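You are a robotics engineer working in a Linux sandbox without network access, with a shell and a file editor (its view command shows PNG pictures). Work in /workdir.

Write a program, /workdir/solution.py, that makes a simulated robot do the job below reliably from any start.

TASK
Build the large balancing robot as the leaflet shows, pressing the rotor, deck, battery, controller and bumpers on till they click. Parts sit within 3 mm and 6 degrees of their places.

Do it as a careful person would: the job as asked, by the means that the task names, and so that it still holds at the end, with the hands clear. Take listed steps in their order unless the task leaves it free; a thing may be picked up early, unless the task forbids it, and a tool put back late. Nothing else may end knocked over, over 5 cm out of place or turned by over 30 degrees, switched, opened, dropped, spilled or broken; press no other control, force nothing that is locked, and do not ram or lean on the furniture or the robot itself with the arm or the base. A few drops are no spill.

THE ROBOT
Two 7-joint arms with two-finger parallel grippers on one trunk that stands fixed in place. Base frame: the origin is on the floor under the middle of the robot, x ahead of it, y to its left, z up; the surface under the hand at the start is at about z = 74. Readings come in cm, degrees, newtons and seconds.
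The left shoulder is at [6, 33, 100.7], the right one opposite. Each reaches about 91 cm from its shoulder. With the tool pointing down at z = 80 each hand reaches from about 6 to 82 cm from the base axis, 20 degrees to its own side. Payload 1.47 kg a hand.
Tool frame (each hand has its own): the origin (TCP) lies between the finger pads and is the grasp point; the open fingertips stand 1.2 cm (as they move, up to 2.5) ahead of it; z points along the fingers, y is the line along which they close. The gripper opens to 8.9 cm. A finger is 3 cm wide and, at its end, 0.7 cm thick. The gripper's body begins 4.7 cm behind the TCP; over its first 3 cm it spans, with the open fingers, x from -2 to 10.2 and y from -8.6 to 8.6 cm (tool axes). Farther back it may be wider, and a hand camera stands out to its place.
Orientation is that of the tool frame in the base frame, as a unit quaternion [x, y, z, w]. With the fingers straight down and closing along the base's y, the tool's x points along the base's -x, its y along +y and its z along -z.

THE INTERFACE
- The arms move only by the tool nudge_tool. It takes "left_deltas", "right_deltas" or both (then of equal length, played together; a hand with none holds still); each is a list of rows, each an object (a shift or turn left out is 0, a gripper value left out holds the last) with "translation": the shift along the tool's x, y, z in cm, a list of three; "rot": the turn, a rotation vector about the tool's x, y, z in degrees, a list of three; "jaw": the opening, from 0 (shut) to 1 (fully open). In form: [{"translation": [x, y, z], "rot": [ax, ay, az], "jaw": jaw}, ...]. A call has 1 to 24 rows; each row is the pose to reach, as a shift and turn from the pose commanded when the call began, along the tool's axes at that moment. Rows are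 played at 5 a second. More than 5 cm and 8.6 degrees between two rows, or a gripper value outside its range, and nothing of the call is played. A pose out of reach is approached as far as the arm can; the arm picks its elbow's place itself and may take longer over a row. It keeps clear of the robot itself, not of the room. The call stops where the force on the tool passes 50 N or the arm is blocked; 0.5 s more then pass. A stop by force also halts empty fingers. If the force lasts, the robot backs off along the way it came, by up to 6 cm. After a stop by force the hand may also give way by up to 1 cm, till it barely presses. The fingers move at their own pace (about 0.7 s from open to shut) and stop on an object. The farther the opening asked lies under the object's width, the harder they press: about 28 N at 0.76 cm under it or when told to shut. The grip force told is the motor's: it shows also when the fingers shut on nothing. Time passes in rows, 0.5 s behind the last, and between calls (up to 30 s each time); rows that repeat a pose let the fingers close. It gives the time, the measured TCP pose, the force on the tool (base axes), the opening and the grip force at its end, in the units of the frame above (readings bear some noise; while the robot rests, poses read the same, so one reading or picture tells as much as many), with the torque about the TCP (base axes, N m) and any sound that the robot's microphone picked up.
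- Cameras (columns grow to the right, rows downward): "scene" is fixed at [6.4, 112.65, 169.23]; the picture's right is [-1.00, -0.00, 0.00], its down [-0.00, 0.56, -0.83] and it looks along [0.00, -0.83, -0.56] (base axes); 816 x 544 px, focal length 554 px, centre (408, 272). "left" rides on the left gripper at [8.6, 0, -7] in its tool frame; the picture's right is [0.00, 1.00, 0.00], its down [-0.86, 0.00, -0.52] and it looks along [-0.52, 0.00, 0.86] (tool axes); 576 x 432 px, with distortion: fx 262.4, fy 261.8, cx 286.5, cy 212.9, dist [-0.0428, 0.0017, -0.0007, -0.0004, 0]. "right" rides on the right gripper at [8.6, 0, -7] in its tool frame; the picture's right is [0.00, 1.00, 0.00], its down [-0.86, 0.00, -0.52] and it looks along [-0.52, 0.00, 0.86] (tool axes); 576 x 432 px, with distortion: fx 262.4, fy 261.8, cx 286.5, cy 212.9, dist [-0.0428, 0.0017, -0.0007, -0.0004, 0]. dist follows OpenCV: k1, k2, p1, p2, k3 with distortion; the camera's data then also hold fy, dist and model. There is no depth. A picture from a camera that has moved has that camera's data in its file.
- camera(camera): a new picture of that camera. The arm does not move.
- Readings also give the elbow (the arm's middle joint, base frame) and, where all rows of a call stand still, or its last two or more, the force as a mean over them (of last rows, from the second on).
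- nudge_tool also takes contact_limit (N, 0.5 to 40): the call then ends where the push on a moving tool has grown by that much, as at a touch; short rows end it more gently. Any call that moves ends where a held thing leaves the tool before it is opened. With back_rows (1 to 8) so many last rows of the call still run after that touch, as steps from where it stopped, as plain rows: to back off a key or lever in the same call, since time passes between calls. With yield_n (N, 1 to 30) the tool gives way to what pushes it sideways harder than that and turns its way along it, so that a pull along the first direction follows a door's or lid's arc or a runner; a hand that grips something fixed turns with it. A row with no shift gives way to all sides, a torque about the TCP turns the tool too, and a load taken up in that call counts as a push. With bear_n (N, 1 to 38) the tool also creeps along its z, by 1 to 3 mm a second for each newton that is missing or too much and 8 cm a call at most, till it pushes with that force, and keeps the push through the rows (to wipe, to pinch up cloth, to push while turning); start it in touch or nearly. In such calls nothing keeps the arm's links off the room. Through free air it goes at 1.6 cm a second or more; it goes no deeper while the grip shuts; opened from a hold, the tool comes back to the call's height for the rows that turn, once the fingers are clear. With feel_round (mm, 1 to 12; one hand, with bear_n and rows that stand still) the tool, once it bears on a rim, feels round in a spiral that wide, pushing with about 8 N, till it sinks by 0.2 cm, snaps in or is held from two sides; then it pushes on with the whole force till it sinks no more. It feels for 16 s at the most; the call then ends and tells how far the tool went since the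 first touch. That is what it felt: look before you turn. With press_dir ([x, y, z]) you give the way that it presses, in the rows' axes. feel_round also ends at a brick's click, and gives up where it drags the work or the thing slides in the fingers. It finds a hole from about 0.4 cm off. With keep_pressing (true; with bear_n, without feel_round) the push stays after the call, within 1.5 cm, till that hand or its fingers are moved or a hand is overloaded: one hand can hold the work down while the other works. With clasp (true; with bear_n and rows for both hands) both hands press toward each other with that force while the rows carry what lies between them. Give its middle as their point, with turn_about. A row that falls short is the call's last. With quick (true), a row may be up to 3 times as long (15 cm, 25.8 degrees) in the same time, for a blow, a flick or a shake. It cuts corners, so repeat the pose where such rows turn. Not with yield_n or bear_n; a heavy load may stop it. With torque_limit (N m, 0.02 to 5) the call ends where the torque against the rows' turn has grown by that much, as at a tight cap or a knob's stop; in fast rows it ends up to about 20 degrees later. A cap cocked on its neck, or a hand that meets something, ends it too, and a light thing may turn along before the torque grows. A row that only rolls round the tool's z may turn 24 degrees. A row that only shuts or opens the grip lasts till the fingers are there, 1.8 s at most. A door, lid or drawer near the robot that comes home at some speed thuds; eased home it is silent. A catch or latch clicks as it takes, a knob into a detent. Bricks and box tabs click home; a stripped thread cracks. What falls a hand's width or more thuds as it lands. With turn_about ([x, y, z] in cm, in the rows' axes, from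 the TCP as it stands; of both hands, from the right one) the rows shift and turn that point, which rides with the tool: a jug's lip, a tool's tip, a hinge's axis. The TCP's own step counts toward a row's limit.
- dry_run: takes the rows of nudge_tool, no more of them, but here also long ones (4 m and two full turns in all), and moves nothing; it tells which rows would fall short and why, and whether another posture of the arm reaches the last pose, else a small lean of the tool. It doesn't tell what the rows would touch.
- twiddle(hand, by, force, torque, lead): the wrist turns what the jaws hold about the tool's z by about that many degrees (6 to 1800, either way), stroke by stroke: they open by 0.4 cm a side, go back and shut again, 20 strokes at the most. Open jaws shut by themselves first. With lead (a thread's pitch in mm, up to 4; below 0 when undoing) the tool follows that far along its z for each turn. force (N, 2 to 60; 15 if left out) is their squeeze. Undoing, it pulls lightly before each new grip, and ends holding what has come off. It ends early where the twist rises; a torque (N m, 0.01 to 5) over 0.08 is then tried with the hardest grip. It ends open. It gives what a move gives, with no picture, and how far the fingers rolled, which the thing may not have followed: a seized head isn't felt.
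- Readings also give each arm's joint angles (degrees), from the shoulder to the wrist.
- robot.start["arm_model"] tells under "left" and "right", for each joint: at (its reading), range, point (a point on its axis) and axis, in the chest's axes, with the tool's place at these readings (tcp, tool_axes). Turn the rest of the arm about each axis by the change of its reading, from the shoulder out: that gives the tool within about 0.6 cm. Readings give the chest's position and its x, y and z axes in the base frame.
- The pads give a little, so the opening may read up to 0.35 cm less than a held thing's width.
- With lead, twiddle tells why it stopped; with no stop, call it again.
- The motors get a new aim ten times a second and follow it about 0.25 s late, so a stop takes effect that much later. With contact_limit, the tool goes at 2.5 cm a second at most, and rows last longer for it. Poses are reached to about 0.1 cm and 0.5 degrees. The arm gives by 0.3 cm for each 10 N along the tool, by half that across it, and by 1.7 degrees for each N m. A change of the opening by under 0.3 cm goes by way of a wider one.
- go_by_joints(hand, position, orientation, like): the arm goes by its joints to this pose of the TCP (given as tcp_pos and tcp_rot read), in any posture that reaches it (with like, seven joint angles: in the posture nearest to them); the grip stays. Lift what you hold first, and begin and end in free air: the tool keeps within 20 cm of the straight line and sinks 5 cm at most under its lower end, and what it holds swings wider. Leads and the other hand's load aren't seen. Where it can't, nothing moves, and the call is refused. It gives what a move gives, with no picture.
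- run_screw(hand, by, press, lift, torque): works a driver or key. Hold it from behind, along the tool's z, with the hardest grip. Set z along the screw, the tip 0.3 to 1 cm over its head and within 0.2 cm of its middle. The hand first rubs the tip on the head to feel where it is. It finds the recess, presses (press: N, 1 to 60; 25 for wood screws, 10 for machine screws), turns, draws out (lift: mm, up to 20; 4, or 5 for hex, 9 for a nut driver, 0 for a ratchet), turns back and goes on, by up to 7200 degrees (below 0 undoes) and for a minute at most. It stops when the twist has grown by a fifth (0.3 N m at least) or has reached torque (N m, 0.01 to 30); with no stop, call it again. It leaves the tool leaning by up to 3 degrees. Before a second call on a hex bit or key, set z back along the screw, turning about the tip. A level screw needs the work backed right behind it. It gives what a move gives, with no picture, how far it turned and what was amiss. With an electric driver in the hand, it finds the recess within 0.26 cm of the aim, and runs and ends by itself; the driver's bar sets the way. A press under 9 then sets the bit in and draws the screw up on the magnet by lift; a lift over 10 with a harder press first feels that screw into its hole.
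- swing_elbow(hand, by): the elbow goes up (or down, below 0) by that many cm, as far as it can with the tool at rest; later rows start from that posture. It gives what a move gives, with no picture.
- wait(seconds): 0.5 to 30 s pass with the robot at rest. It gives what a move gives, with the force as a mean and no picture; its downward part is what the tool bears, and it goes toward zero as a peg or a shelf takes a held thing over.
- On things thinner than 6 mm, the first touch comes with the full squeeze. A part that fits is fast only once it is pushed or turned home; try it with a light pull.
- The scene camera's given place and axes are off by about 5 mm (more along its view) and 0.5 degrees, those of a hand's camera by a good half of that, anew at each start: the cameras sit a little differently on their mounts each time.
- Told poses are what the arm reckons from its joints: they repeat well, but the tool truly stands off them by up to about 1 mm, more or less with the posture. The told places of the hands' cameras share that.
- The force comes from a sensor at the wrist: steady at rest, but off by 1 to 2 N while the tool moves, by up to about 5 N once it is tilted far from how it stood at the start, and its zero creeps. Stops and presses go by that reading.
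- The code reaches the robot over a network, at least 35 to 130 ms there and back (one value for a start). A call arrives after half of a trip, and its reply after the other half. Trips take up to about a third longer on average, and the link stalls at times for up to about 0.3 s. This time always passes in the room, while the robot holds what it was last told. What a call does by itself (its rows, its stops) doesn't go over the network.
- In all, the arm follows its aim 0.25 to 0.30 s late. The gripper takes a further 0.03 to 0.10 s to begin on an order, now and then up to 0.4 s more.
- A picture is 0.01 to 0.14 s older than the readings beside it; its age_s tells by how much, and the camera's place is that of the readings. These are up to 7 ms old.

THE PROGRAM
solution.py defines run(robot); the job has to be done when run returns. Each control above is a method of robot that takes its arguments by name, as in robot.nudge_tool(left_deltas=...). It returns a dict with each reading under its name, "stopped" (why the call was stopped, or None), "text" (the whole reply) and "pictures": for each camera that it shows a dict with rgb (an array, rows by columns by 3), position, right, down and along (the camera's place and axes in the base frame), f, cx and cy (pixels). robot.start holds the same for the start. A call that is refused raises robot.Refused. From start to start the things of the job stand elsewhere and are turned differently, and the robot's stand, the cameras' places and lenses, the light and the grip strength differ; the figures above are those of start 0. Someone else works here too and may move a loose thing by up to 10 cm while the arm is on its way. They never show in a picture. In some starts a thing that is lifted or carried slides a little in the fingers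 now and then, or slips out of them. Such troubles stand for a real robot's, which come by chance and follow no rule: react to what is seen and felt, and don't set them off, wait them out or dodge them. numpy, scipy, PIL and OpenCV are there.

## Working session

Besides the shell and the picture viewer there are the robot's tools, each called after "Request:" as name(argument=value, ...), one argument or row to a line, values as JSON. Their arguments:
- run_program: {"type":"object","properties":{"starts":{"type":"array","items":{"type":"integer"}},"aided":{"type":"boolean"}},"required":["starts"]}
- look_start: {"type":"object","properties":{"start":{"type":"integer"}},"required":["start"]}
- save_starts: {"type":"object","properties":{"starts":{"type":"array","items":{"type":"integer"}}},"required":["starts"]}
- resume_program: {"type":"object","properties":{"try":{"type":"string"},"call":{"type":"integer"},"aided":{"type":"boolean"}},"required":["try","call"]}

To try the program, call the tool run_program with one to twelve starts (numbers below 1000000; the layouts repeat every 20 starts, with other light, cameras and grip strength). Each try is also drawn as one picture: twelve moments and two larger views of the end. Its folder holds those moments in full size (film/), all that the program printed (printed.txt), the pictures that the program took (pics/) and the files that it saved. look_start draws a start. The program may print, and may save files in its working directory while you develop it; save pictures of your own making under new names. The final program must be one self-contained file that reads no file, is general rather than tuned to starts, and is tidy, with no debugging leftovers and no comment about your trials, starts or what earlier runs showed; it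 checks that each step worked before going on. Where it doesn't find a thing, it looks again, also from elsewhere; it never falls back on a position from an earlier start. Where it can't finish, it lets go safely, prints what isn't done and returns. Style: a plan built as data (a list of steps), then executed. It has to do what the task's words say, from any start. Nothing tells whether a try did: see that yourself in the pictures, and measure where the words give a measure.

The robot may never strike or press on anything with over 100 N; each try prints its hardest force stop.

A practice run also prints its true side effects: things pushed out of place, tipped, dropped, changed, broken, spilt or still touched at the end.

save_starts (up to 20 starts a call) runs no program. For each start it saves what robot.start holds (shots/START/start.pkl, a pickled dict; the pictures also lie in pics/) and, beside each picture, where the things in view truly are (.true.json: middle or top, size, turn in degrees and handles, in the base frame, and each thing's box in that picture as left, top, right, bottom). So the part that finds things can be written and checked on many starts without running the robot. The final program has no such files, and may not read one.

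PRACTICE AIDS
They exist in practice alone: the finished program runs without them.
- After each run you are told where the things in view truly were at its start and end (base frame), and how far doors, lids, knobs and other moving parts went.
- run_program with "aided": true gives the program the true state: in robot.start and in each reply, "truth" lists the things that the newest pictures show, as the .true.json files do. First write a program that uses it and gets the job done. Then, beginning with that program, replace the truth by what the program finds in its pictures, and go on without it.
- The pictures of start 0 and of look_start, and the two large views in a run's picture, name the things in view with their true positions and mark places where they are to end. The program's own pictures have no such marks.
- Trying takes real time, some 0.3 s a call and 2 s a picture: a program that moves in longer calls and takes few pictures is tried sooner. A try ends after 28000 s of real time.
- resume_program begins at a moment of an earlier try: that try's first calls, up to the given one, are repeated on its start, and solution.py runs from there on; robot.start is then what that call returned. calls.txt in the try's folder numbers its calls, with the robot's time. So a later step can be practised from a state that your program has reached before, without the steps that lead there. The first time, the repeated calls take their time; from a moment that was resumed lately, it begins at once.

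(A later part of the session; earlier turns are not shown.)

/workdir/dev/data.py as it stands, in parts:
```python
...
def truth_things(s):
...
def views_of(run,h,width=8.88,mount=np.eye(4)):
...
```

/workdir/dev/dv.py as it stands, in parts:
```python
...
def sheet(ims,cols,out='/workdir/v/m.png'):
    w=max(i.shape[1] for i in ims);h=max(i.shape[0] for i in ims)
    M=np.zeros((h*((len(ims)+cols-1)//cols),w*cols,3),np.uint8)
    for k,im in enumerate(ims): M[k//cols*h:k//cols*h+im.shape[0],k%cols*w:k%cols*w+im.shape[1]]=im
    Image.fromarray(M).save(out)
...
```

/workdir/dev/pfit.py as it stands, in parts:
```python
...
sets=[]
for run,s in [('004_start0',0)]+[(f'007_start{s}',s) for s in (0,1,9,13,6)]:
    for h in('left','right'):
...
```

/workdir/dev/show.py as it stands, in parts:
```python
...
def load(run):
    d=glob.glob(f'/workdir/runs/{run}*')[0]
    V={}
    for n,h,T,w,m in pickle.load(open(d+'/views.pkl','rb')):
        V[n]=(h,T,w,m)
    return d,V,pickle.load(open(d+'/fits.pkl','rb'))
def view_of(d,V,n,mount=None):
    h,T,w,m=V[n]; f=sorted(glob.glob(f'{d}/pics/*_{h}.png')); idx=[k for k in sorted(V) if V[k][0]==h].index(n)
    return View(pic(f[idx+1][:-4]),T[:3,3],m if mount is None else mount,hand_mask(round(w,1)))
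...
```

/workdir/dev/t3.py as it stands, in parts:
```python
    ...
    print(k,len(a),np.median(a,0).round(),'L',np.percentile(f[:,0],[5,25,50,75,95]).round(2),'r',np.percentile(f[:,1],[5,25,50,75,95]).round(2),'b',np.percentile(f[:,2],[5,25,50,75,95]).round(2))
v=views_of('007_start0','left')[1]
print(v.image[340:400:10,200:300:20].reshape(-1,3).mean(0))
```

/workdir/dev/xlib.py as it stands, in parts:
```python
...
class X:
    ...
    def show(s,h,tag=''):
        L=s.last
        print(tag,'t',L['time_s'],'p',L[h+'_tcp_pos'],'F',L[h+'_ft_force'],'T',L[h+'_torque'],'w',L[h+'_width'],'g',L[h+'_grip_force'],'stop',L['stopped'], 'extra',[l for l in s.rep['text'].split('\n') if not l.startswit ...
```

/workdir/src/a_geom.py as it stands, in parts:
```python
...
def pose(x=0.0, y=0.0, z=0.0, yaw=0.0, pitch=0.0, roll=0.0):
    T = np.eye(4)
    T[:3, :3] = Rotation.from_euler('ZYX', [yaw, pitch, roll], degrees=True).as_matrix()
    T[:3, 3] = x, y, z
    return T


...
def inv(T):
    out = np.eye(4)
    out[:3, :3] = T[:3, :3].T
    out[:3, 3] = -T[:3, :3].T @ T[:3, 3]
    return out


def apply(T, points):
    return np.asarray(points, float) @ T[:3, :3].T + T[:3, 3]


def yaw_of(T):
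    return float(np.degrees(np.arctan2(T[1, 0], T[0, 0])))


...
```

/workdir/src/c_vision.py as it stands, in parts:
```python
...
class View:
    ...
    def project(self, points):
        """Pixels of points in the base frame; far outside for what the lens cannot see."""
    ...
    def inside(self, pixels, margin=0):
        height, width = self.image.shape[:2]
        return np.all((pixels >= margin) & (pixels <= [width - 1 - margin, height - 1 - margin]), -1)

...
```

```bash
cd /workdir && cat dev/x1.py dev/trace.py dev/show.py dev/crop.py dev/dv.py dev/data.py dev/t4.py
```

```text
def truth_scene(items):
    out=[]
    for t in items:
        k=KIND[t['name']]; x,y,_=t['centre']
        th=Thing(k,SHAPES[k],pose(x,y,t['foot_top_z'][0],t['yaw']))
        if k=='drive face': th.pose=th.pose@pose(0,0.7,0)
        out.append(th)
    for rack,kinds in (('post rack',['post']),('face rack',['plain face','drive face'])):
        P=[t for t in out if t.kind in kinds]; c=np.mean([t.pose[:3,3] for t in P],0)
        P.sort(key=lambda t:t.pose[0,3]); d=P[-1].pose[:2,3]-P[0].pose[:2,3]
        out.append(Thing(rack,SHAPES[rack],pose(c[0],c[1],TABLE_Z,np.degrees(np.arctan2(d[1],d[0]))-90)))
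    return out
def level(things):
    T=things[0].pose; move(things,pose(T[0,3],T[1,3],TABLE_Z,yaw_of(T))@inv(T))
class X:
    def __init__(s,robot):
        s.robot=robot; s.arms=[Arm(robot,'right'),Arm(robot,'left')]
        s.scene=truth_scene(robot.start['truth'])
        s.assembly=[t for t in s.scene if t.kind=='floor']
    def park(s,a):
        T=a.rolled(32,52*np.sign(a.shoulder[1]),106,0)
        if np.linalg.norm(T[:3,3]-a.pose[:3,3])>1: a.travel(T,95)
    def calib(s):
        for a,(x,y) in zip(s.arms,((45,-20),(46,8))):
            if a.name=='left': s.park(s.arms[0])
            else: s.park(s.arms[1])
            V=[]
            for r in ([-135,-45,45,135] if a.roll(a.pose)<0 else [135,45,-45,-135]):
                a.travel(a.rolled(x,y,101,r),95); V.append(a.look())
            a.mount=calibrate(V,[t for t in s.scene if t.kind in('floor','top','deck','rotor')],s.scene,a.mount)
            log('mount',a.name,np.round(untwist(a.mount),3))
    def choose(s,step):
        seat=s.assembly[0].pose@step.seat; best=(np.inf,)
        for thing in [t for t in s.scene if t.kind==step.kind and t not in s.assembly]:
            if thing.kind in ROUND: thing.pose=pose(*thing.pose[:3,3],yaw_of(seat))
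            others=[t for t in s.scene if t is not thing]; memo={}
            for a in s.arms:
                for g in grips(a,step.kind):
                    c=awkwardness(g,thing.pose,PICK_OPENING,others)
                    if c>=best[0]: continue
                    for goal in alike(step.kind,seat):
                        key=(a.name,round(tool_yaw(goal@g.tool)%360))
                        if key not in memo: memo[key]=awkwardness(g,goal,RELEASE_OPENING,others)+(0 if abs(wrap(key[1]-yaw_of(seat),90))<2 else 1)
                        if c+memo[key]<best[0]: best=(c+memo[key],thing,g,inv(s.assembly[0].pose)@goal)
        log('choose',step.kind,round(best[0],2),best[2].arm.name,'rel yaw',round(tool_yaw(best[2].tool)))
        return best[1:]
    def pick(s,thing,g):
        a=g.arm; s.park([b for b in s.arms if b is not a][0])
        top=thing.shape.corners[:,2].max()-HANDLING[thing.kind].spot[2]
        a.travel(raised(thing.pose@g.tool,top+2.5),CLEAR_Z+2.5); a.grip(FULL_WIDTH if thing.pose[2,3]>75 else g.width+3)
        v=a.look(); fit([thing],[v],s.scene,(1,1,0.05,0.3,0.3,0.01 if thing.kind in ROUND else 5))
        T=thing.pose@g.tool; T=tool_pose(*T[:3,3],tool_yaw(T))
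        a.follow(line(a.pose,raised(T,top+1))+[raised(T,top+1)]*2,width=g.width+PICK_OPENING)
        a.follow(line(a.pose,raised(T,0.5))+line(raised(T,0.5),T,0.15),contact_limit=4)
        a.grip(0)
        hold=inv(a.pose)@thing.pose
        hold=pose(y=-apply(hold,[*HANDLING[thing.kind].spot])[1])@hold
        v=a.look(); thing.pose=v.tool@hold
        fit([thing],[v],s.scene,(0.1,0.05,0.05,0.3,0.3,0.01 if thing.kind in ROUND else 1),(4,2,2),v.tool)
        log('prior',pp(hold),'hold',pp(inv(v.tool)@thing.pose))
        a.go(raised(a.pose,3),0.6,contact_limit=15)
        return hold
    def align(s,thing,g,seat,prior):
        a=g.arm; H=HANDLING[thing.kind]
        level(s.assembly)
        a.travel(raised(s.assembly[0].pose@seat@inv(prior),H.entry+1.0),g.safe_height())
        for k in range(2):
            v=a.look(); thing.pose=v.tool@prior
            fit([thing],[v],s.scene,(0.1,0.05,0.05,0.3,0.3,0.01 if thing.kind in ROUND else 1),(4,2,2),v.tool)
            hold=inv(v.tool)@thing.pose; log('hold',pp(hold))
            level(s.assembly)
            fit(s.assembly,[v],s.scene,(0.5,0.5,0.1,0.1,0.1,2))
            goal=raised(s.assembly[0].pose@seat,H.entry+0.5)
            e=untwist(inv(goal)@thing.pose); log('off',np.round(e,3))
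            T=goal@inv(hold)@inv(v.tool)@a.pose
            a.settle(T)
        return raised(T,-H.entry-0.5)
    def insert(s,thing,g,seat,home):
        a=g.arm; H=HANDLING[thing.kind]
        f0=a.force[2]; c0=a.clicks
        rep=lambda tag: log('   >>',tag,'above seat %.2f'%(a.pose[2,3]-home[2,3]),'push %.1f'%(a.force[2]-f0))
        down=lambda h,step,n: a.go(at_height(a.pose,home[2,3]+h),step,contact_limit=n)
        ok=down(max(H.entry-1.2,-0.5),0.1,4); rep('entry')
        if not ok and H.entry>3 or not ok and a.pose[2,3]-home[2,3]>H.entry-0.3:
            a.look(); a.play([a.pose]*3,bear_n=8,feel_round=3); rep('feel'); ok=True
        if ok and H.entry>3:
            ok=down(1.0,0.5,6); rep('slide')
        if ok:
            down(-0.6,0.1,4); rep('touch')
        a.look()
        for n in ((10,16,24,34) if H.clicks else (8,)):
            if a.clicks>c0: break
            a.go(raised(a.pose,-2.0),0.1,contact_limit=n); rep('press %d'%n)
        a.grip(g.width+RELEASE_OPENING); a.go(raised(a.pose,5),2.5); a.grip(g.width+3)
        v=a.look(); level(s.assembly); thing.pose=s.assembly[0].pose@seat
        fit(s.assembly,[v],s.scene,(0.5,0.5,0.1,0.1,0.1,2))
        thing.pose=s.assembly[0].pose@seat
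        fit([thing],[v],s.scene,(0.1,0.1,0.5,1,1,0.01 if thing.kind in ROUND else 2))
        log('PLACED',thing.kind,pp(inv(s.assembly[0].pose)@thing.pose),'plan',pp(seat))
        thing.pose=s.assembly[0].pose@seat
        s.assembly.append(thing)
def run(robot):
    x=X(Spy(robot)); x.calib()
    for p in ((39.5,-16.7),(47.2,-41.4)): x.scene.append(Thing('bumper',SHAPES['bumper'],pose(*p,TABLE_Z)))
    for step in PLAN[:NSTEPS]:
        log('=====',step.kind,'real %.0f'%(time.time()-T0))
        thing,g,seat=x.choose(step)
        hold=x.pick(thing,g)
        x.insert(thing,g,seat,x.align(thing,g,seat,hold))
    for a in x.arms: x.park(a)
NSTEPS=17


# ================= dev tracing
import time, pickle
T0=time.time()
def pp(T):
    e=Rotation.from_matrix(T[:3,:3]).as_euler('ZYX',degrees=True)
    return '(%.2f %.2f %.2f | %.2f %.2f %.2f)'%(*T[:3,3],*e)
LOGF=open('trace.txt','w')
def log(*a):
    print(*a,file=LOGF,flush=True)
def extra(reply):
    return ['CONTACT '+l[11:17] if 'as much as was asked' in l else l[:200] for l in reply['text'].split('\n') if l and not l.startswith(('left_','right_','chest','time_s','left joints','right joints'))]
VIEWS=[]
_play,_look=Arm.play,Arm.look
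NCALL=[0]
def play(self,poses,width=None,**o):
    r=_play(self,poses,width,**o); NCALL[0]+=1
    e=untwist(inv(poses[-1])@self.pose)
    log('  #%d %s t=%.1f n=%d w=%s %s -> %.2f %.2f %.2f err %s F %s w %.2f g %.0f'%(NCALL[0],self.name[0],r['time_s'],len(poses),width and round(width,1),o or '',*self.pose[:3,3],np.round(e,2),self.force,self.width,r[self.name+'_grip_force']),*extra(r))
    return r
def look(self):
    got=[]; rb=self.robot
    class P:
        def camera(_,**k): got.append(rb.camera(**k)); return got[0]
    self.robot=P(); v=_look(self); self.robot=rb; NCALL[0]+=1; v.n=NCALL[0]; v.camtold=got[0]['pictures'][self.name]['position']
    log('  #%d %s look'%(NCALL[0],self.name[0]),np.round(untwist(inv(self.pose)@v.tool),2)[3:],np.round(v.camtold-v.told[:3,3],2))
    VIEWS.append((NCALL[0],self.name,self.pose.copy(),self.width,self.mount.copy()))
    pickle.dump(VIEWS,open('views.pkl','wb'))
    return v
Arm.play,Arm.look=play,look
class Spy:
    def __init__(s,rb): s.rb=rb; s.start=rb.start; s.Refused=rb.Refused
    def __getattr__(s,k): return getattr(s.rb,k)
    def go_by_joints(s,**k):
        r=s.rb.go_by_joints(**k); NCALL[0]+=1; h=k['hand']
        log('  #%d %s t=%.1f joints ->'%(NCALL[0],h[0],r['time_s']),r[h+'_tcp_pos'],r[h+'_joint angles'],'F',r[h+'_ft_force'],'w',r[h+'_width'],*extra(r)); return r
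FITS=[]
_fit=fit
def fit(things,views,scene,sigma,reaches=(8,4,2,2),frame=None):
    before=things[0].pose.copy(); rec=[(t.kind,t.pose.copy()) for t in scene]
    s=_fit(things,views,scene,sigma,reaches,frame)
    if len(views)<=2:
        log('     fit %s x%d share %.2f %s moved %s'%(things[0].kind,len(things),s,pp(things[0].pose),np.round(untwist(inv(before)@things[0].pose),2)))
        FITS.append(([v.n for v in views],[(t.kind,t.pose.copy()) for t in things],[(t.kind,t.pose.copy()) for t in scene if t not in things],s))
        pickle.dump(FITS,open('fits.pkl','wb'))
    return s
KIND={'cube floor plate':'floor','slotted post':'post','plain face':'plain face','blue drive face':'drive face','cube top plate':'top','brass rotor':'rotor','orange deck':'deck','black battery':'battery','green controller':'controller','round bumper':'bumper'}
# usage: show.py run cols size N[:kind] ...   overlays of the logged fits on picture N
from dv import *
def load(run):
    d=glob.glob(f'/workdir/runs/{run}*')[0]
    V={}
    for n,h,T,w,m in pickle.load(open(d+'/views.pkl','rb')):
        V[n]=(h,T,w,m)
    return d,V,pickle.load(open(d+'/fits.pkl','rb'))
def view_of(d,V,n,mount=None):
    h,T,w,m=V[n]; f=sorted(glob.glob(f'{d}/pics/*_{h}.png')); idx=[k for k in sorted(V) if V[k][0]==h].index(n)
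    return View(pic(f[idx+1][:-4]),T[:3,3],m if mount is None else mount,hand_mask(round(w,1)))
mk=lambda L:[Thing(k,SHAPES[k],T) for k,T in L]
if __name__=='__main__':
    d,V,F=load(sys.argv[1]); cols,size=int(sys.argv[2]),int(sys.argv[3]); ims=[]
    for a in sys.argv[4:]:
        n,_,kind=a.partition(':'); n=int(n); v=view_of(d,V,n)
        fs=[f for f in F if n in f[0] and (not kind or f[1][0][0].startswith(kind.rstrip('+')))]
        if not fs: ims.append(cv2.resize(np.clip(v.image*1.2,0,255).astype(np.uint8)[::-1,::-1],None,fx=size/576,fy=size/576)); continue
        _,th,sc,s=fs[-1]; th,sc=mk(th),mk(sc)
        im=np.ascontiguousarray(overlay(v,th,th+sc,size=size,wire=kind.endswith('+')))
        cv2.putText(im,'%d %s %.2f'%(n,th[0].kind,s),(3,12),0,0.45,(255,255,255)); ims.append(im)
    sheet(ims,cols)
# usage: crop.py run cols scale x0,y0,x1,y1 N... (crop given in the turned picture)
from show import *
d,V,F=load(sys.argv[1]); cols,S=int(sys.argv[2]),float(sys.argv[3]); ims=[]
for a in sys.argv[4:]:
    if ',' in a: x0,y0,x1,y1=map(int,a.split(',')); continue
    v=view_of(d,V,int(a)); im=np.clip(255*(np.clip(v.image,0,None)/220.)**0.65,0,255).astype(np.uint8)[::-1,::-1][y0:y1,x0:x1]
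    im=cv2.resize(im,None,fx=S,fy=S,interpolation=cv2.INTER_CUBIC); cv2.putText(im,a,(3,12),0,0.45,(255,255,0)); ims.append(im)
sheet(ims,cols)
import sys,glob,json,os,pickle,time
import numpy as np, cv2
from PIL import Image
_src=''.join(open(f).read() for f in sorted(glob.glob('/workdir/src/[a-y]_*.py')))
exec(compile(_src,'src','exec'),globals())
np.set_printoptions(precision=3,suppress=True,linewidth=200)
def pic(path):
    d=json.load(open(path+'.json')); d['rgb']=np.array(Image.open(path+'.png').convert('RGB')); return d
def thing(kind,x,y,yaw,z=0): return Thing(kind,SHAPES[kind],pose(x,y,TABLE_Z+z,yaw))
def overlay(view,things,scene,S=4,pad=15,box_=None,wire=False,size=None):
    E=[Edges(view,t,scene) for t in things]; E=[e for e in E if len(e)]
    allp=np.concatenate([view.project(apply(t.pose,t.shape.corners)) for t in things])
    allp=allp[allp[:,0]>-98]
    x0,y0=np.maximum(allp.min(0)-pad,0).astype(int); x1,y1=np.minimum(allp.max(0)+pad,[576,432]).astype(int)
    if box_: x0,y0,x1,y1=box_
    if size: S=size/max(x1-x0,y1-y0,1)
    im=np.clip(255*(np.clip(view.image[y0:y1,x0:x1],0,None)/230.)**0.8,0,255).astype(np.uint8)
    im=cv2.resize(im,None,fx=S,fy=S,interpolation=cv2.INTER_CUBIC)
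    f=lambda p:tuple(np.round(((p-[x0,y0]+0.5)*S-0.5)*16).astype(int).tolist())
    if wire:
        for t in things:
            P=apply(t.pose,t.shape.points); eye=view.pose[:3,3]; d=np.linalg.norm(P-eye,axis=1)
            vis=cast(view.occluders(list({id(q):q for q in [t,*scene]}.values())),eye,(P-eye)/d[:,None])[0]>d-0.04
            for p in view.project(P[vis]): cv2.circle(im,f(p),10,(0,255,255),-1,cv2.LINE_AA,4)
    for e in E:
        P,g,o,c=e.measure(3)
        for p,oo,cc in zip(view.project(P),o,c):
            cv2.circle(im,f(p),16,(255,0,255) if cc>0.2 and abs(oo)<0.7 else (255,255,0) if cc>0.2 else (255,0,0),-1,cv2.LINE_AA,4)
    return im[::-1,::-1]
def sheet(ims,cols,out='/workdir/v/m.png'):
    w=max(i.shape[1] for i in ims);h=max(i.shape[0] for i in ims)
    M=np.zeros((h*((len(ims)+cols-1)//cols),w*cols,3),np.uint8)
    for k,im in enumerate(ims): M[k//cols*h:k//cols*h+im.shape[0],k%cols*w:k%cols*w+im.shape[1]]=im
    Image.fromarray(M).save(out)
def pp(T): 
    e=Rotation.from_matrix(T[:3,:3]).as_euler('ZYX',degrees=True)
    return '(%.2f %.2f %.2f | %.2f %.2f %.2f)'%(*T[:3,3],*e)
from dv import *
KIND={'cube floor plate':'floor','slotted post':'post','plain face':'plain face','blue drive face':'drive face','cube top plate':'top','brass rotor':'rotor','orange deck':'deck','black battery':'battery','green controller':'controller','round bumper':'bumper'}
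def truth_things(s):
    T={}
    for c in ['scene','left','right']:
        for t in json.load(open(f'/workdir/shots/{s%20}/pics/000_{c}.true.json'))['things']: T[(t['name'],tuple(t['centre']))]=t
    out=[]
    for t in T.values():
        k=KIND[t['name']]; x,y,_=t['centre']; yaw=t['yaw']
        th=thing(k,x,y,yaw,t['foot_top_z'][0]-74)
        if k=='drive face': th.pose=th.pose@pose(0,0.7,0)
        out.append(th)
    for rack,kinds in (('post rack',['post']),('face rack',['plain face','drive face'])):
        P=[t for t in out if t.kind in kinds]; c=np.mean([t.pose[:3,3] for t in P],0)
        P.sort(key=lambda t:t.pose[0,3]); d=P[-1].pose[:2,3]-P[0].pose[:2,3]
        yaw=np.degrees(np.arctan2(d[1],d[0]))-90
        out.append(thing(rack,c[0],c[1],yaw))
    return out
def views_of(run,h,width=8.88,mount=np.eye(4)):
    H=hand_mask(width); fs=sorted(glob.glob(f'/workdir/runs/{run}/pics/*_{h}.png'))[1:]
    P=[pic(f[:-4]) for f in fs]
    if os.path.exists(f'/workdir/runs/{run}/log.pkl'):
        tcp=[T[:3,3] for n,T,told,q in pickle.load(open(f'/workdir/runs/{run}/log.pkl','rb')) if n==h]
    else:
        tcp=[np.array(p['position'])-np.array([p['right'],p['down'],p['along']]).T@CAMERA_MOUNT[:3,:3].T@CAMERA_MOUNT[:3,3] for p in P]
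    return [View(p,t,mount,H) for p,t in zip(P,tcp)]
from data import *
for s in (0,1,3,6,9,13,16):
    run=f'007_start{s}'
    V=views_of(run,'left')[:4]+views_of(run,'right')[:4]
    t0=time.time(); S=Survey(V); tr=truth_things(s); out=[]
    for kind in ('floor','face rack','post rack','top','deck','rotor','battery','controller','bumper','leaflet'):
        C=S.candidates(kind,6 if kind=='bumper' else 2); T=[t for t in tr if t.kind==kind]
        txt=kind+':'
        for sc,P in C:
            if T:
                t=min(T,key=lambda t:np.linalg.norm(t.pose[:2,3]-P[:2,3])); d=np.linalg.norm(t.pose[:2,3]-P[:2,3]); a=wrap(yaw_of(P)-yaw_of(t.pose),SYMMETRY.get(kind,360) or 1e-3)
            if T and d<1.5: txt+=' %.2f[%.1f,%.0f]'%(sc,d,a)
            else: txt+=' %.2f@%.0f,%.0f'%(sc,P[0,3],P[1,3])+(',%.0f'%yaw_of(P) if kind=='leaflet' else '')
        out.append(txt)
    print(s,'%.0fs'%(time.time()-t0),' | '.join(out))
    if s in(1,16):
        pl=S.plane(0); im=sum(a*w[...,None] for a,w in pl)/(sum(w for a,w in pl)[...,None]+1e-3)
        globals()['im%d'%s]=cv2.resize(np.clip(im,0,255).astype(np.uint8)[::-1,::-1],None,fx=2,fy=2)
sheet([im1,im16],2)
```

View /workdir/start0/pics/000_scene.png

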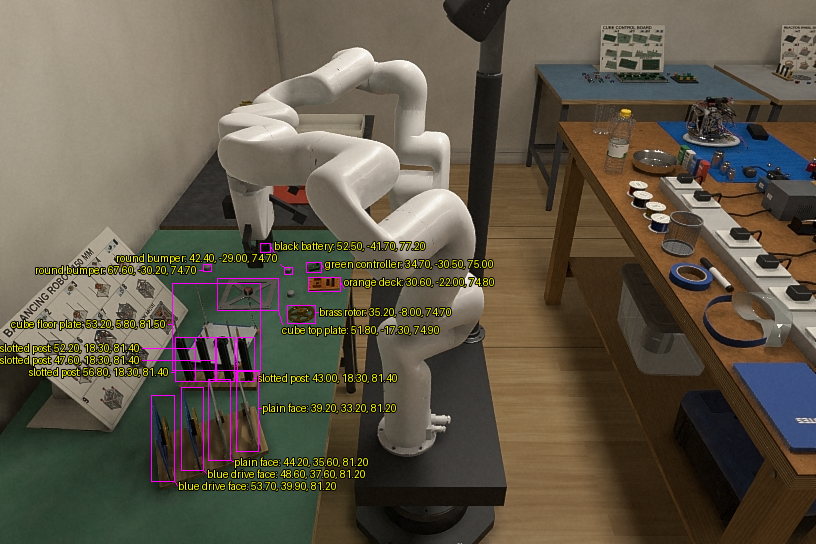

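```bash
cd /workdir && ls runs/013_start0 runs/013_start0/film | head -40 && python dev/t4.py 2>&1 | tail -12; cd dev && python t4.py
```

```text
runs/013_start0:
calls.txt
film
film.png
fits.pkl
pics
printed.txt
solution.py
trace.txt
views.pkl

runs/013_start0/film:
00_0s.png
01_35s.png
02_60s.png
03_93s.png
04_133s.png
05_190s.png
06_239s.png
07_335s.png
08_460s.png
09_600s.png
10_665s.png
11_769s.png
0 10s floor: 0.55[0.4,1] 0.20@55,13 | face rack: 0.47@42,38 0.46@44,35 | post rack: 0.55[0.2,-1] 0.49@21,54 | top: 0.63[0.1,-3] 0.21@54,5 | deck: 0.40[0.2,4] 0.28@29,-20 | rotor: 0.61[0.5,-0] 0.22@56,46 | battery: 0.67@77,-53 0.65@54,-53 | controller: 0.31[0.2,-11] 0.30@67,-30 | bumper: 0.80[0.1,-0] 0.80[0.1,-0] 0.79@47,-42 0.78@40,-17 0.68@58,-17 0.67@54,-24 | leaflet: 0.70@68,12,-92 0.64@88,-33,-90
1 9s floor: 0.63[0.2,-0] | face rack: 0.52@28,59 0.52@28,63 | post rack: 0.58@31,59 0.57[0.4,2] | top: 0.48[0.3,0] 0.23@62,19 | deck: 0.37[0.3,-2] 0.27@56,-25 | rotor: 0.60[0.3,0] 0.26@57,-27 | battery: 0.59@35,-18 0.57[0.5,-3] | controller: 0.38[0.2,5] 0.29@73,-10 | bumper: 0.78@45,-28 0.74[0.4,0] 0.73[0.2,0] 0.72@76,-17 0.64@53,-1 0.62@65,-4 | leaflet: 0.70@78,15,-90 0.40@54,9,-104
3 9s floor: 0.54[0.8,0] | face rack: 0.48@28,48 0.48@28,41 | post rack: 0.55[0.2,1] 0.54@31,41 | top: 0.64[0.3,0] | deck: 0.44[0.4,1] 0.34@59,-50 | rotor: 0.60[0.5,-0] 0.24@61,-51 | battery: 0.73@79,-58 0.73@46,-58 | controller: 0.41[0.1,1] 0.27@54,-39 | bumper: 0.83[0.3,-0] 0.81@59,-34 0.79@40,-20 0.75[0.3,0] 0.67@54,-24 0.67@54,-16 | leaflet: 0.70@79,0,-94 0.46@40,55,-82
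6 10s floor: 0.54[0.3,-1] 0.21@52,14 | face rack: 0.40@19,58 0.39@24,61 | post rack: 0.47@21,59 0.46[1.1,-0] | top: 0.60[0.4,-2] 0.20@47,13 | deck: 0.44[0.2,0] 0.30@36,-37 | rotor: 0.56[0.1,-0] 0.23@41,-35 | battery: 0.57@83,-49 0.56@51,-49 | controller: 0.45[0.3,-5] 0.30@29,-23 | bumper: 0.81[0.1,0] 0.75@29,-23 0.74@51,-2 0.70[0.3,-0] 0.67@53,-19 0.63@49,-10 | leaflet: 0.70@67,10,-82 0.58@88,-31,-90
9 11s floor: 0.51[0.4,2] | face rack: 0.46[0.0,-2] 0.44@43,36 | post rack: 0.48[0.1,-2] 0.48@21,49 | top: 0.46[0.1,1] 0.20@42,1 | deck: 0.38[0.4,-3] 0.31@61,-49 | rotor: 0.33[0.1,-0] 0.28@60,-50 | battery: 0.70@70,-57 0.70@66,-57 | controller: 0.30[0.5,-0] 0.28@46,-37 | bumper: 0.70@60,-35 0.69@62,-15 0.67[0.2,-0] 0.63[0.2,0] 0.62@54,-22 0.60@49,-15 | leaflet: 0.68@68,4,-98 0.61@88,-37,-90
13 10s floor: 0.54[0.7,0] | face rack: 0.35@24,-51 0.34@20,-52 | post rack: 0.49@16,-53 0.41@40,16 | top: 0.53[0.3,0] 0.21@69,-19 | deck: 0.38[0.2,-3] 0.27@32,-32 | rotor: 0.43[0.3,0] 0.21@30,-32 | battery: 0.75@57,-57 0.74@76,-58 | controller: 0.33@26,-45 0.30@38,-43 | bumper: 0.77[0.2,-0] 0.75[0.1,0] 0.73@26,-45 0.67@51,-26 0.63@20,-33 0.62@48,-18 | leaflet: 0.72@86,37,-90 0.70@86,43,-90
16 10s floor: 0.55[0.6,-1] | face rack: 0.41[0.6,1] 0.41@24,60 | post rack: 0.56[0.2,2] 0.49@21,59 | top: 0.57[0.3,0] | deck: 0.36[0.5,0] 0.25@35,-11 | rotor: 0.62[0.1,-0] 0.24@33,-11 | battery: 0.58@83,-49 0.57@51,-49 | controller: 0.28@63,-26 0.26@55,5 | bumper: 0.79@63,-26 0.78[0.2,0] 0.76[0.3,-0] 0.71@55,5 0.67@52,-19 0.64@47,-25 | leaflet: 0.70@66,18,-100 0.61@88,-27,-90
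0 11s floor: 0.55[0.4,1] 0.20@55,13 | face rack: 0.47@42,38 0.46@44,35 | post rack: 0.55[0.2,-1] 0.49@21,54 | top: 0.63[0.1,-3] 0.21@54,5 | deck: 0.40[0.2,4] 0.28@29,-20 | rotor: 0.61[0.5,-0] 0.22@56,46 | battery: 0.67@77,-53 0.65@54,-53 | controller: 0.31[0.2,-11] 0.30@67,-30 | bumper: 0.80[0.1,-0] 0.80[0.1,-0] 0.79@47,-42 0.78@40,-17 0.68@58,-17 0.67@54,-24 | leaflet: 0.70@68,12,-92 0.64@88,-33,-90
1 11s floor: 0.63[0.2,-0] | face rack: 0.52@28,59 0.52@28,63 | post rack: 0.58@31,59 0.57[0.4,2] | top: 0.48[0.3,0] 0.23@62,19 | deck: 0.37[0.3,-2] 0.27@56,-25 | rotor: 0.60[0.3,0] 0.26@57,-27 | battery: 0.59@35,-18 0.57[0.5,-3] | controller: 0.38[0.2,5] 0.29@73,-10 | bumper: 0.78@45,-28 0.74[0.4,0] 0.73[0.2,0] 0.72@76,-17 0.64@53,-1 0.62@65,-4 | leaflet: 0.70@78,15,-90 0.40@54,9,-104
3 11s floor: 0.54[0.8,0] | face rack: 0.48@28,48 0.48@28,41 | post rack: 0.55[0.2,1] 0.54@31,41 | top: 0.64[0.3,0] | deck: 0.44[0.4,1] 0.34@59,-50 | rotor: 0.60[0.5,-0] 0.24@61,-51 | battery: 0.73@79,-58 0.73@46,-58 | controller: 0.41[0.1,1] 0.27@54,-39 | bumper: 0.83[0.3,-0] 0.81@59,-34 0.79@40,-20 0.75[0.3,0] 0.67@54,-24 0.67@54,-16 | leaflet: 0.70@79,0,-94 0.46@40,55,-82
6 12s floor: 0.54[0.3,-1] 0.21@52,14 | face rack: 0.40@19,58 0.39@24,61 | post rack: 0.47@21,59 0.46[1.1,-0] | top: 0.60[0.4,-2] 0.20@47,13 | deck: 0.44[0.2,0] 0.30@36,-37 | rotor: 0.56[0.1,-0] 0.23@41,-35 | battery: 0.57@83,-49 0.56@51,-49 | controller: 0.45[0.3,-5] 0.30@29,-23 | bumper: 0.81[0.1,0] 0.75@29,-23 0.74@51,-2 0.70[0.3,-0] 0.67@53,-19 0.63@49,-10 | leaflet: 0.70@67,10,-82 0.58@88,-31,-90
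9 10s floor: 0.51[0.4,2] | face rack: 0.46[0.0,-2] 0.44@43,36 | post rack: 0.48[0.1,-2] 0.48@21,49 | top: 0.46[0.1,1] 0.20@42,1 | deck: 0.38[0.4,-3] 0.31@61,-49 | rotor: 0.33[0.1,-0] 0.28@60,-50 | battery: 0.70@70,-57 0.70@66,-57 | controller: 0.30[0.5,-0] 0.28@46,-37 | bumper: 0.70@60,-35 0.69@62,-15 0.67[0.2,-0] 0.63[0.2,0] 0.62@54,-22 0.60@49,-15 | leaflet: 0.68@68,4,-98 0.61@88,-37,-90
13 10s floor: 0.54[0.7,0] | face rack: 0.35@24,-51 0.34@20,-52 | post rack: 0.49@16,-53 0.41@40,16 | top: 0.53[0.3,0] 0.21@69,-19 | deck: 0.38[0.2,-3] 0.27@32,-32 | rotor: 0.43[0.3,0] 0.21@30,-32 | battery: 0.75@57,-57 0.74@76,-58 | controller: 0.33@26,-45 0.30@38,-43 | bumper: 0.77[0.2,-0] 0.75[0.1,0] 0.73@26,-45 0.67@51,-26 0.63@20,-33 0.62@48,-18 | leaflet: 0.72@86,37,-90 0.70@86,43,-90
16 9s floor: 0.55[0.6,-1] | face rack: 0.41[0.6,1] 0.41@24,60 | post rack: 0.56[0.2,2] 0.49@21,59 | top: 0.57[0.3,0] | deck: 0.36[0.5,0] 0.25@35,-11 | rotor: 0.62[0.1,-0] 0.24@33,-11 | battery: 0.58@83,-49 0.57@51,-49 | controller: 0.28@63,-26 0.26@55,5 | bumper: 0.79@63,-26 0.78[0.2,0] 0.76[0.3,-0] 0.71@55,5 0.67@52,-19 0.64@47,-25 | leaflet: 0.70@66,18,-100 0.61@88,-27,-90
```

View /workdir/v/m.png

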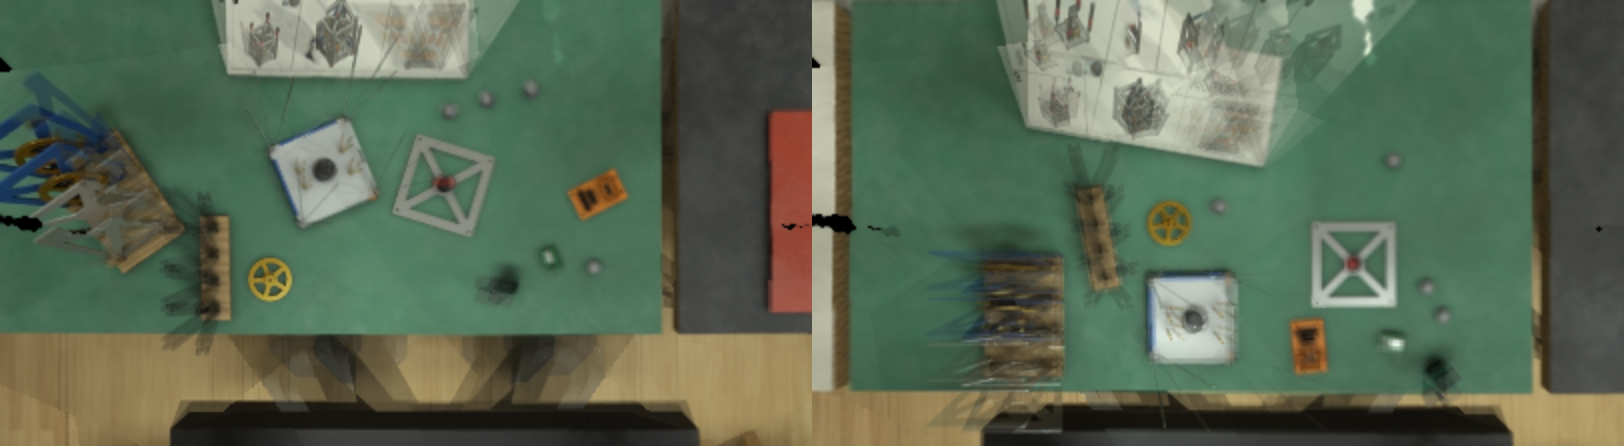

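```bash
cd /workdir/dev && cat > t5.py <<'EOF'
from data import *
for s in range(20):
    T=truth_things(s); st=pickle.load(open(f'/workdir/shots/{s}/start.pkl','rb'))
    print(s,' '.join('%s(%.0f,%.0f,%.0f)'%(''.join(w[0:2] for w in t.kind.split()),t.pose[0,3],t.pose[1,3],yaw_of(t.pose)) for t in sorted(T,key=lambda t:t.kind) if t.kind not in('post','plain face','drive face')), 'L',np.round(st['left_tcp_pos']),'R',np.round(st['right_tcp_pos']))
EOF
python t5.py
```

```text
0 ba(52,-42,-174) bu(42,-29,125) bu(68,-30,163) co(35,-30,-156) de(31,-22,-85) fara(47,37,-65) fl(53,6,-97) pora(50,18,-90) ro(35,-8,114) to(52,-17,-178) L [ 37.  14. 108.] R [ 44. -15. 100.]
1 ba(42,-13,-106) bu(74,-10,124) bu(72,-3,40) co(46,-20,-160) de(58,-29,-154) fara(56,55,-55) fl(61,20,23) pora(45,38,-88) ro(43,29,-13) to(59,-2,-107) L [ 45.  45. 104.] R [ 46.  -9. 101.]
2 ba(68,-34,154) bu(49,-33,-6) bu(43,-39,-53) co(37,-31,-80) de(53,9,110) fara(47,35,-79) fl(34,5,132) pora(44,22,-93) ro(30,-11,2) to(48,-19,-85) L [ 42.  19. 108.] R [ 44. -15. 100.]
3 ba(37,-38,19) bu(42,-3,93) bu(54,-40,18) co(42,-30,-156) de(63,-52,-123) fara(56,35,-62) fl(63,1,-100) pora(60,16,-88) ro(45,6,19) to(59,-20,136) L [ 43.  17. 107.] R [ 41. -22. 109.]
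4 ba(65,-15,-59) bu(78,-19,-130) bu(68,-22,-94) co(44,-28,-91) de(35,-2,134) fara(52,43,-115) fl(52,11,-6) pora(48,27,-101) ro(58,-35,17) to(50,-14,85) L [ 39.  24. 108.] R [ 45. -11. 101.]
5 ba(32,10,54) bu(27,-25,-128) bu(67,-39,175) co(59,-25,-21) de(34,-43,110) fara(48,37,-68) fl(46,6,-78) pora(39,22,-94) ro(32,-8,-83) to(46,-21,169) L [ 30.  65. 100.] R [ 44. -14. 103.]
6 ba(34,14,8) bu(60,-27,4) bu(32,6,29) co(62,-21,-89) de(39,-36,-75) fara(39,41,-97) fl(46,14,93) pora(35,28,-82) ro(30,-12,143) to(47,-16,71) L [ 38.  42. 106.] R [ 46.  -2. 108.]
7 ba(46,-29,126) bu(40,-26,7) bu(68,-34,-166) co(30,-30,-84) de(31,4,-166) fara(46,42,-90) fl(49,12,-35) pora(35,30,-98) ro(31,-10,-147) to(49,-13,-77) L [ 41.  22. 105.] R [ 45. -11. 102.]
8 ba(35,-31,44) bu(46,6,43) bu(59,-45,3) co(36,11,-96) de(36,-22,-83) fara(47,39,-90) fl(58,7,4) pora(57,23,-78) ro(37,-10,-95) to(54,-17,-93) L [ 41.  22. 102.] R [ 44. -16. 102.]
9 ba(46,-37,-41) bu(27,-47,-104) bu(45,-43,-19) co(32,-35,97) de(60,-52,153) fara(47,33,-119) fl(42,1,128) pora(41,17,-93) ro(33,-19,138) to(48,-22,-87) L [ 43.  17. 106.] R [ 43. -16.  99.]
10 ba(50,-19,122) bu(44,-26,153) bu(51,-34,176) co(25,-33,148) de(28,-15,-81) fara(43,50,-100) fl(44,17,-81) pora(38,36,-90) ro(26,2,15) to(47,-5,57) L [ 38.  26. 109.] R [ 38.  -7. 109.]
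11 ba(43,-21,171) bu(35,-2,82) bu(31,-34,80) co(29,-39,134) de(25,-16,115) fara(42,32,-120) fl(48,1,-162) pora(46,16,-93) ro(28,1,-2) to(60,-42,-69) L [ 44.  14. 105.] R [ 42. -20. 104.]
12 ba(43,-5,-58) bu(45,-45,-64) bu(46,-33,3) co(65,-35,134) de(53,-29,-6) fara(58,38,-81) fl(63,6,-43) pora(58,23,-102) ro(52,-13,45) to(67,-15,-98) L [ 34.  62. 104.] R [ 43. -17. 106.]
13 ba(52,-45,98) bu(40,-11,94) bu(38,-43,89) co(28,-1,-149) de(28,-32,105) fara(35,29,-88) fl(45,2,180) pora(38,16,-97) ro(26,-21,-85) to(45,-24,-25) L [ 44.  13. 100.] R [ 44. -24.  99.]
14 ba(30,-26,-34) bu(63,-21,-178) bu(53,-22,-5) co(42,-26,96) de(31,-14,-38) fara(37,46,-95) fl(43,17,-94) pora(49,30,-84) ro(32,-1,-13) to(49,-3,-69) L [ 36.  29. 110.] R [ 44. -14. 106.]
15 ba(65,-25,16) bu(45,-6,-58) bu(39,-30,117) co(44,-30,-96) de(40,-19,82) fara(62,42,-81) fl(49,11,-104) pora(58,26,-84) ro(33,3,-39) to(59,-11,14) L [ 32.  64. 103.] R [ 49. -11. 103.]
16 ba(28,-33,-58) bu(42,-32,10) bu(37,-34,3) co(32,-26,82) de(32,-11,95) fara(37,39,-89) fl(36,10,1) pora(50,26,-80) ro(53,13,68) to(46,-19,-180) L [ 40.  33. 104.] R [ 38.  -8. 107.]
17 ba(37,-23,-69) bu(27,-9,-68) bu(55,-33,-87) co(39,-32,132) de(42,-41,15) fara(38,39,-92) fl(43,4,-27) pora(41,25,-104) ro(35,-14,109) to(52,-17,-95) L [ 37.  13. 109.] R [ 42. -19. 104.]
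18 ba(53,-23,110) bu(64,6,73) bu(41,-32,-56) co(40,-26,92) de(37,-2,-113) fara(47,48,-76) fl(46,18,83) pora(57,32,-99) ro(53,-7,162) to(69,-32,41) L [ 42.  40. 110.] R [ 46.  -5. 102.]
19 ba(39,6,165) bu(52,-17,171) bu(67,-21,81) co(57,-16,108) de(46,-30,9) fara(52,52,-123) fl(59,22,6) pora(55,36,-92) ro(45,24,8) to(65,1,-43) L [ 39.  38. 105.] R [46.  1. 99.]
```

```bash
cd /workdir/dev && cat > t6.py <<'EOF'
from data import *
ims=[]
for s in (0,1,3,6,9,13,16):
    run=f'007_start{s}'
    V=views_of(run,'left')[:4]+views_of(run,'right')[:4]
    b=[t for t in truth_things(s) if t.kind=='battery'][0]
    L=[]
    for v in V:
        P=v.project(apply(b.pose,[[0,0,3.1]]))[0]
        if not v.inside(P,20): continue
        e=apply(inv(b.pose),v.pose[:3,3])
        x,y=P.astype(int); im=cv2.getRectSubPix(np.clip(255*(np.clip(v.image,0,None)/220.)**0.7,0,255).astype(np.uint8),(60,60),(float(x),float(y)))
        im=cv2.resize(im,None,fx=3,fy=3,interpolation=cv2.INTER_CUBIC); cv2.putText(im,'%d y%.0f d%.0f'%(s,e[1],np.linalg.norm(e)),(3,12),0,0.45,(255,255,0)); L.append((e[1],im))
    L.sort(key=lambda a:a[0]); ims+=[a[1] for a in (L[0],L[1],L[-1])]
sheet(ims,7)
EOF
python t6.py; grep -n "heard\|felt\|feel" ../runs/013_start0/trace.txt | cut -c1-330 | head -20; python -c "
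import pickle; d=pickle.load(open('/workdir/shots/0/start.pkl','rb')); print(d.keys())"; grep -n "battery" ../runs/013_start0/trace.txt | cut -c1-200
```

```text
55:  #39 l t=61.4 n=10 w=None {'contact_limit': 4} -> 53.11 5.83 79.83 err [-0.01 -0.04 -0.77 -0.01 -0.11  0.  ] F [0.5 0.  0.7] w 1.97 g 28 heard: snap CONTACT row 3 
104:  #69 l t=99.4 n=22 w=None {'contact_limit': 16} -> 54.77 5.59 81.75 err [-0.03 -0.03 -1.37  0.01  0.11 -0.  ] F [-0.2 -0.1  0.2] w 3.92 g 28 heard: snap CONTACT row 16
147:  #94 r t=136.6 n=21 w=None {'contact_limit': 10} -> 55.11 5.48 85.45 err [ 0.03  0.05 -1.43  0.08 -0.09 -0.  ] F [0.  1.1 0.7] w 2.00 g 29 heard: snap CONTACT row 15
191:  #120 r t=177.2 n=3 w=None {'bear_n': 8, 'feel_round': 3} -> 51.31 5.87 82.02 err [-0.02  0.05  0.46  0.23 -0.01 -0.34] F [0.9 0.8 0.4] w 4.21 g 28 the right tool went since the first touch: [-0.03, -0.05, -0.41] heard: snap stopped in row 3 (right hand): it sank and bears again, or is held from two sides; the commanded pos
192:   >> feel above seat 0.35 push 0.6
490:  #300 l t=454.2 n=3 w=None {'bear_n': 8, 'feel_round': 3} -> 52.50 -0.71 92.29 err [-0.05 -0.04  7.99 -0.28 -0.9   0.46] F [ 0.2  0.  -1.7] w 0.27 g 25 the left tool went since the first touch: [0.01, 0.07, -7.78]
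491:   >> feel above seat 4.00 push 0.1
543:  #332 l t=513.2 n=3 w=None {'bear_n': 8, 'feel_round': 3} -> 46.84 6.13 99.59 err [ 0.02 -0.11  0.84  0.51  0.45 -3.73] F [-0.8  4.5  9.5] w 0.27 g 25 the left tool went since the first touch: [0.14, 0.01, -0.81]
544:   >> feel above seat 11.42 push 10.5
589:  #358 l t=565.4 n=3 w=None {'bear_n': 8, 'feel_round': 3} -> 53.72 12.25 99.34 err [-0.04 -0.09  0.99 -0.53 -1.02 -3.55] F [3.6 2.2 7.1] w 0.32 g 25 the left tool went since the first touch: [0.02, 0.16, -1.01]
590:   >> feel above seat 11.02 push 7.3
620:  #378 r t=595.4 n=1 w=None  -> 53.09 5.57 92.95 err [-0.01  0.01  0.03 -0.02 -0.17 -0.31] F [ 0.4 -1.  -2. ] w 2.59 g 28 heard: thud
716:  #435 r t=689.2 joints -> [45.86, -0.22, 93.27] [37.4, 10.7, 2.2, 109.6, -0.7, 59.9, -43.6] F [0.7, -0.9, -0.6] w 0.0 heard: thud stopped (right hand): the held thing left the tool; the commanded pose is now the measured one
dict_keys(['stopped', 'text', 'time_s', 'left_tcp_pos', 'left_tcp_rot', 'left_ft_force', 'left_torque', 'left_width', 'left_grip_force', 'left_joint angles', 'left_elbow', 'right_tcp_pos', 'right_tcp_rot', 'right_ft_force', 'right_torque', 'right_width', 'right_grip_force', 'right_joint angles', 'right_elbow', 'chest position', 'chest axes', 'pictures', 'arm_model'])
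113:===== battery real 167
114:choose battery 1.51 right rel yaw 0
121:     fit battery x1 share 0.90 (52.48 -41.73 73.98 | -174.66 -0.02 -0.12) moved [ 0.02  0.03 -0.02 -0.12 -0.02 -0.66]
126:     fit battery x1 share 0.87 (52.46 -41.81 73.96 | -174.93 0.03 -0.14) moved [ 0.03  0.02 -0.03  0.02 -0.   -0.23]
133:     fit battery x1 share 0.83 (55.13 5.77 81.36 | -96.43 0.10 0.39) moved [-0.05  0.03  0.02  0.1   0.03 -0.21]
139:     fit battery x1 share 0.78 (55.19 5.43 80.84 | -96.96 0.12 0.28) moved [-0.06  0.02  0.02 -0.02  0.04 -0.24]
154:     fit battery x1 share 0.83 (55.15 5.52 79.38 | -97.21 -0.25 0.08) moved [-0.1  -0.02  0.3  -0.22 -0.53 -0.21]
155:PLACED battery (-0.10 2.01 5.50 | -0.20 -0.53 -0.21) plan (0.00 2.02 5.20 | 0.00 0.00 0.00)
```

View /workdir/v/m.png

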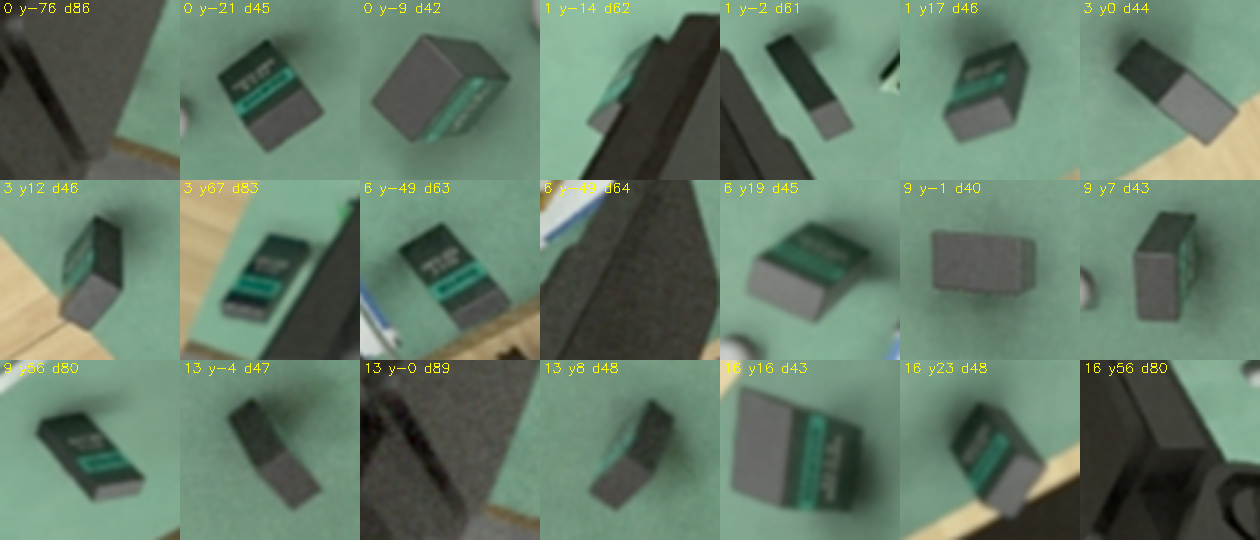

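```bash
cd /workdir/dev && cat > t6.py <<'EOF'
from data import *
import show
ims=[]
def crop(v,T,tag):
    P=v.project(apply(T,[[0,0,3.1]]))[0]
    if not v.inside(P,10): return
    e=apply(inv(T),v.pose[:3,3]); r=int(262*9/np.linalg.norm(e))
    if abs(e[1])<3: return
    im=cv2.getRectSubPix(np.clip(255*(np.clip(v.image,0,None)/220.)**0.7,0,255).astype(np.uint8),(r,r),(float(P[0]),float(P[1])))
    im=cv2.resize(im,(170,170),interpolation=cv2.INTER_CUBIC); cv2.putText(im,'%s y%.0f d%.0f'%(tag,e[1],np.linalg.norm(e)),(3,12),0,0.45,(255,255,0)); ims.append(im)
b=[t for t in truth_things(0) if t.kind=='battery'][0]
for run in ('003_start0','004_start0','007_start0'):
    for h in ('left','right'):
        for v in views_of(run,h): crop(v,b.pose,run[:3])
d,V,F=show.load('013')
for n in sorted(V):
    if 150<n<260: crop(show.view_of(d,V,n),pose(55.15,5.52,79.3,-97),str(n))
sheet(ims[:40],8)
EOF
python t6.py; ls ../v ../runs/00[3-6]*/pics | head -80 | tr '\n' ' '
```

```text
../runs/003_start0/pics: 000_left.json 000_left.png 000_right.json 000_right.png 000_scene.json 000_scene.png 004_left.json 004_left.png 007_left.json 007_left.png 009_left.json 009_left.png 011_left.json 011_left.png 013_left.json 013_left.png 016_left.json 016_left.png 018_left.json 018_left.png 021_left.json 021_left.png 023_left.json 023_left.png 025_left.json 025_left.png 028_left.json 028_left.png 030_left.json 030_left.png  ../runs/004_start0/pics: 000_left.json 000_left.png 000_right.json 000_right.png 000_scene.json 000_scene.png 004_left.json 004_left.png 006_left.json 006_left.png 008_left.json 008_left.png 011_left.json 011_left.png 013_left.json 013_left.png 015_left.json 015_left.png 019_left.json 019_left.png 023_left.json 023_left.png 025_left.json 025_left.png 027_left.json 027_left.png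 031_right.json 031_right.png 033_right.json 033_right.png 036_right.json 036_right.png 039_right.json 039_right.png 041_right.json 041_right.png 043_right.json 043_right.png 046_right.json 046_right.png 048_right.json 048_right.png 050_right.json 050_right.png 054_right.json 054_right.png 056_right.json 
```

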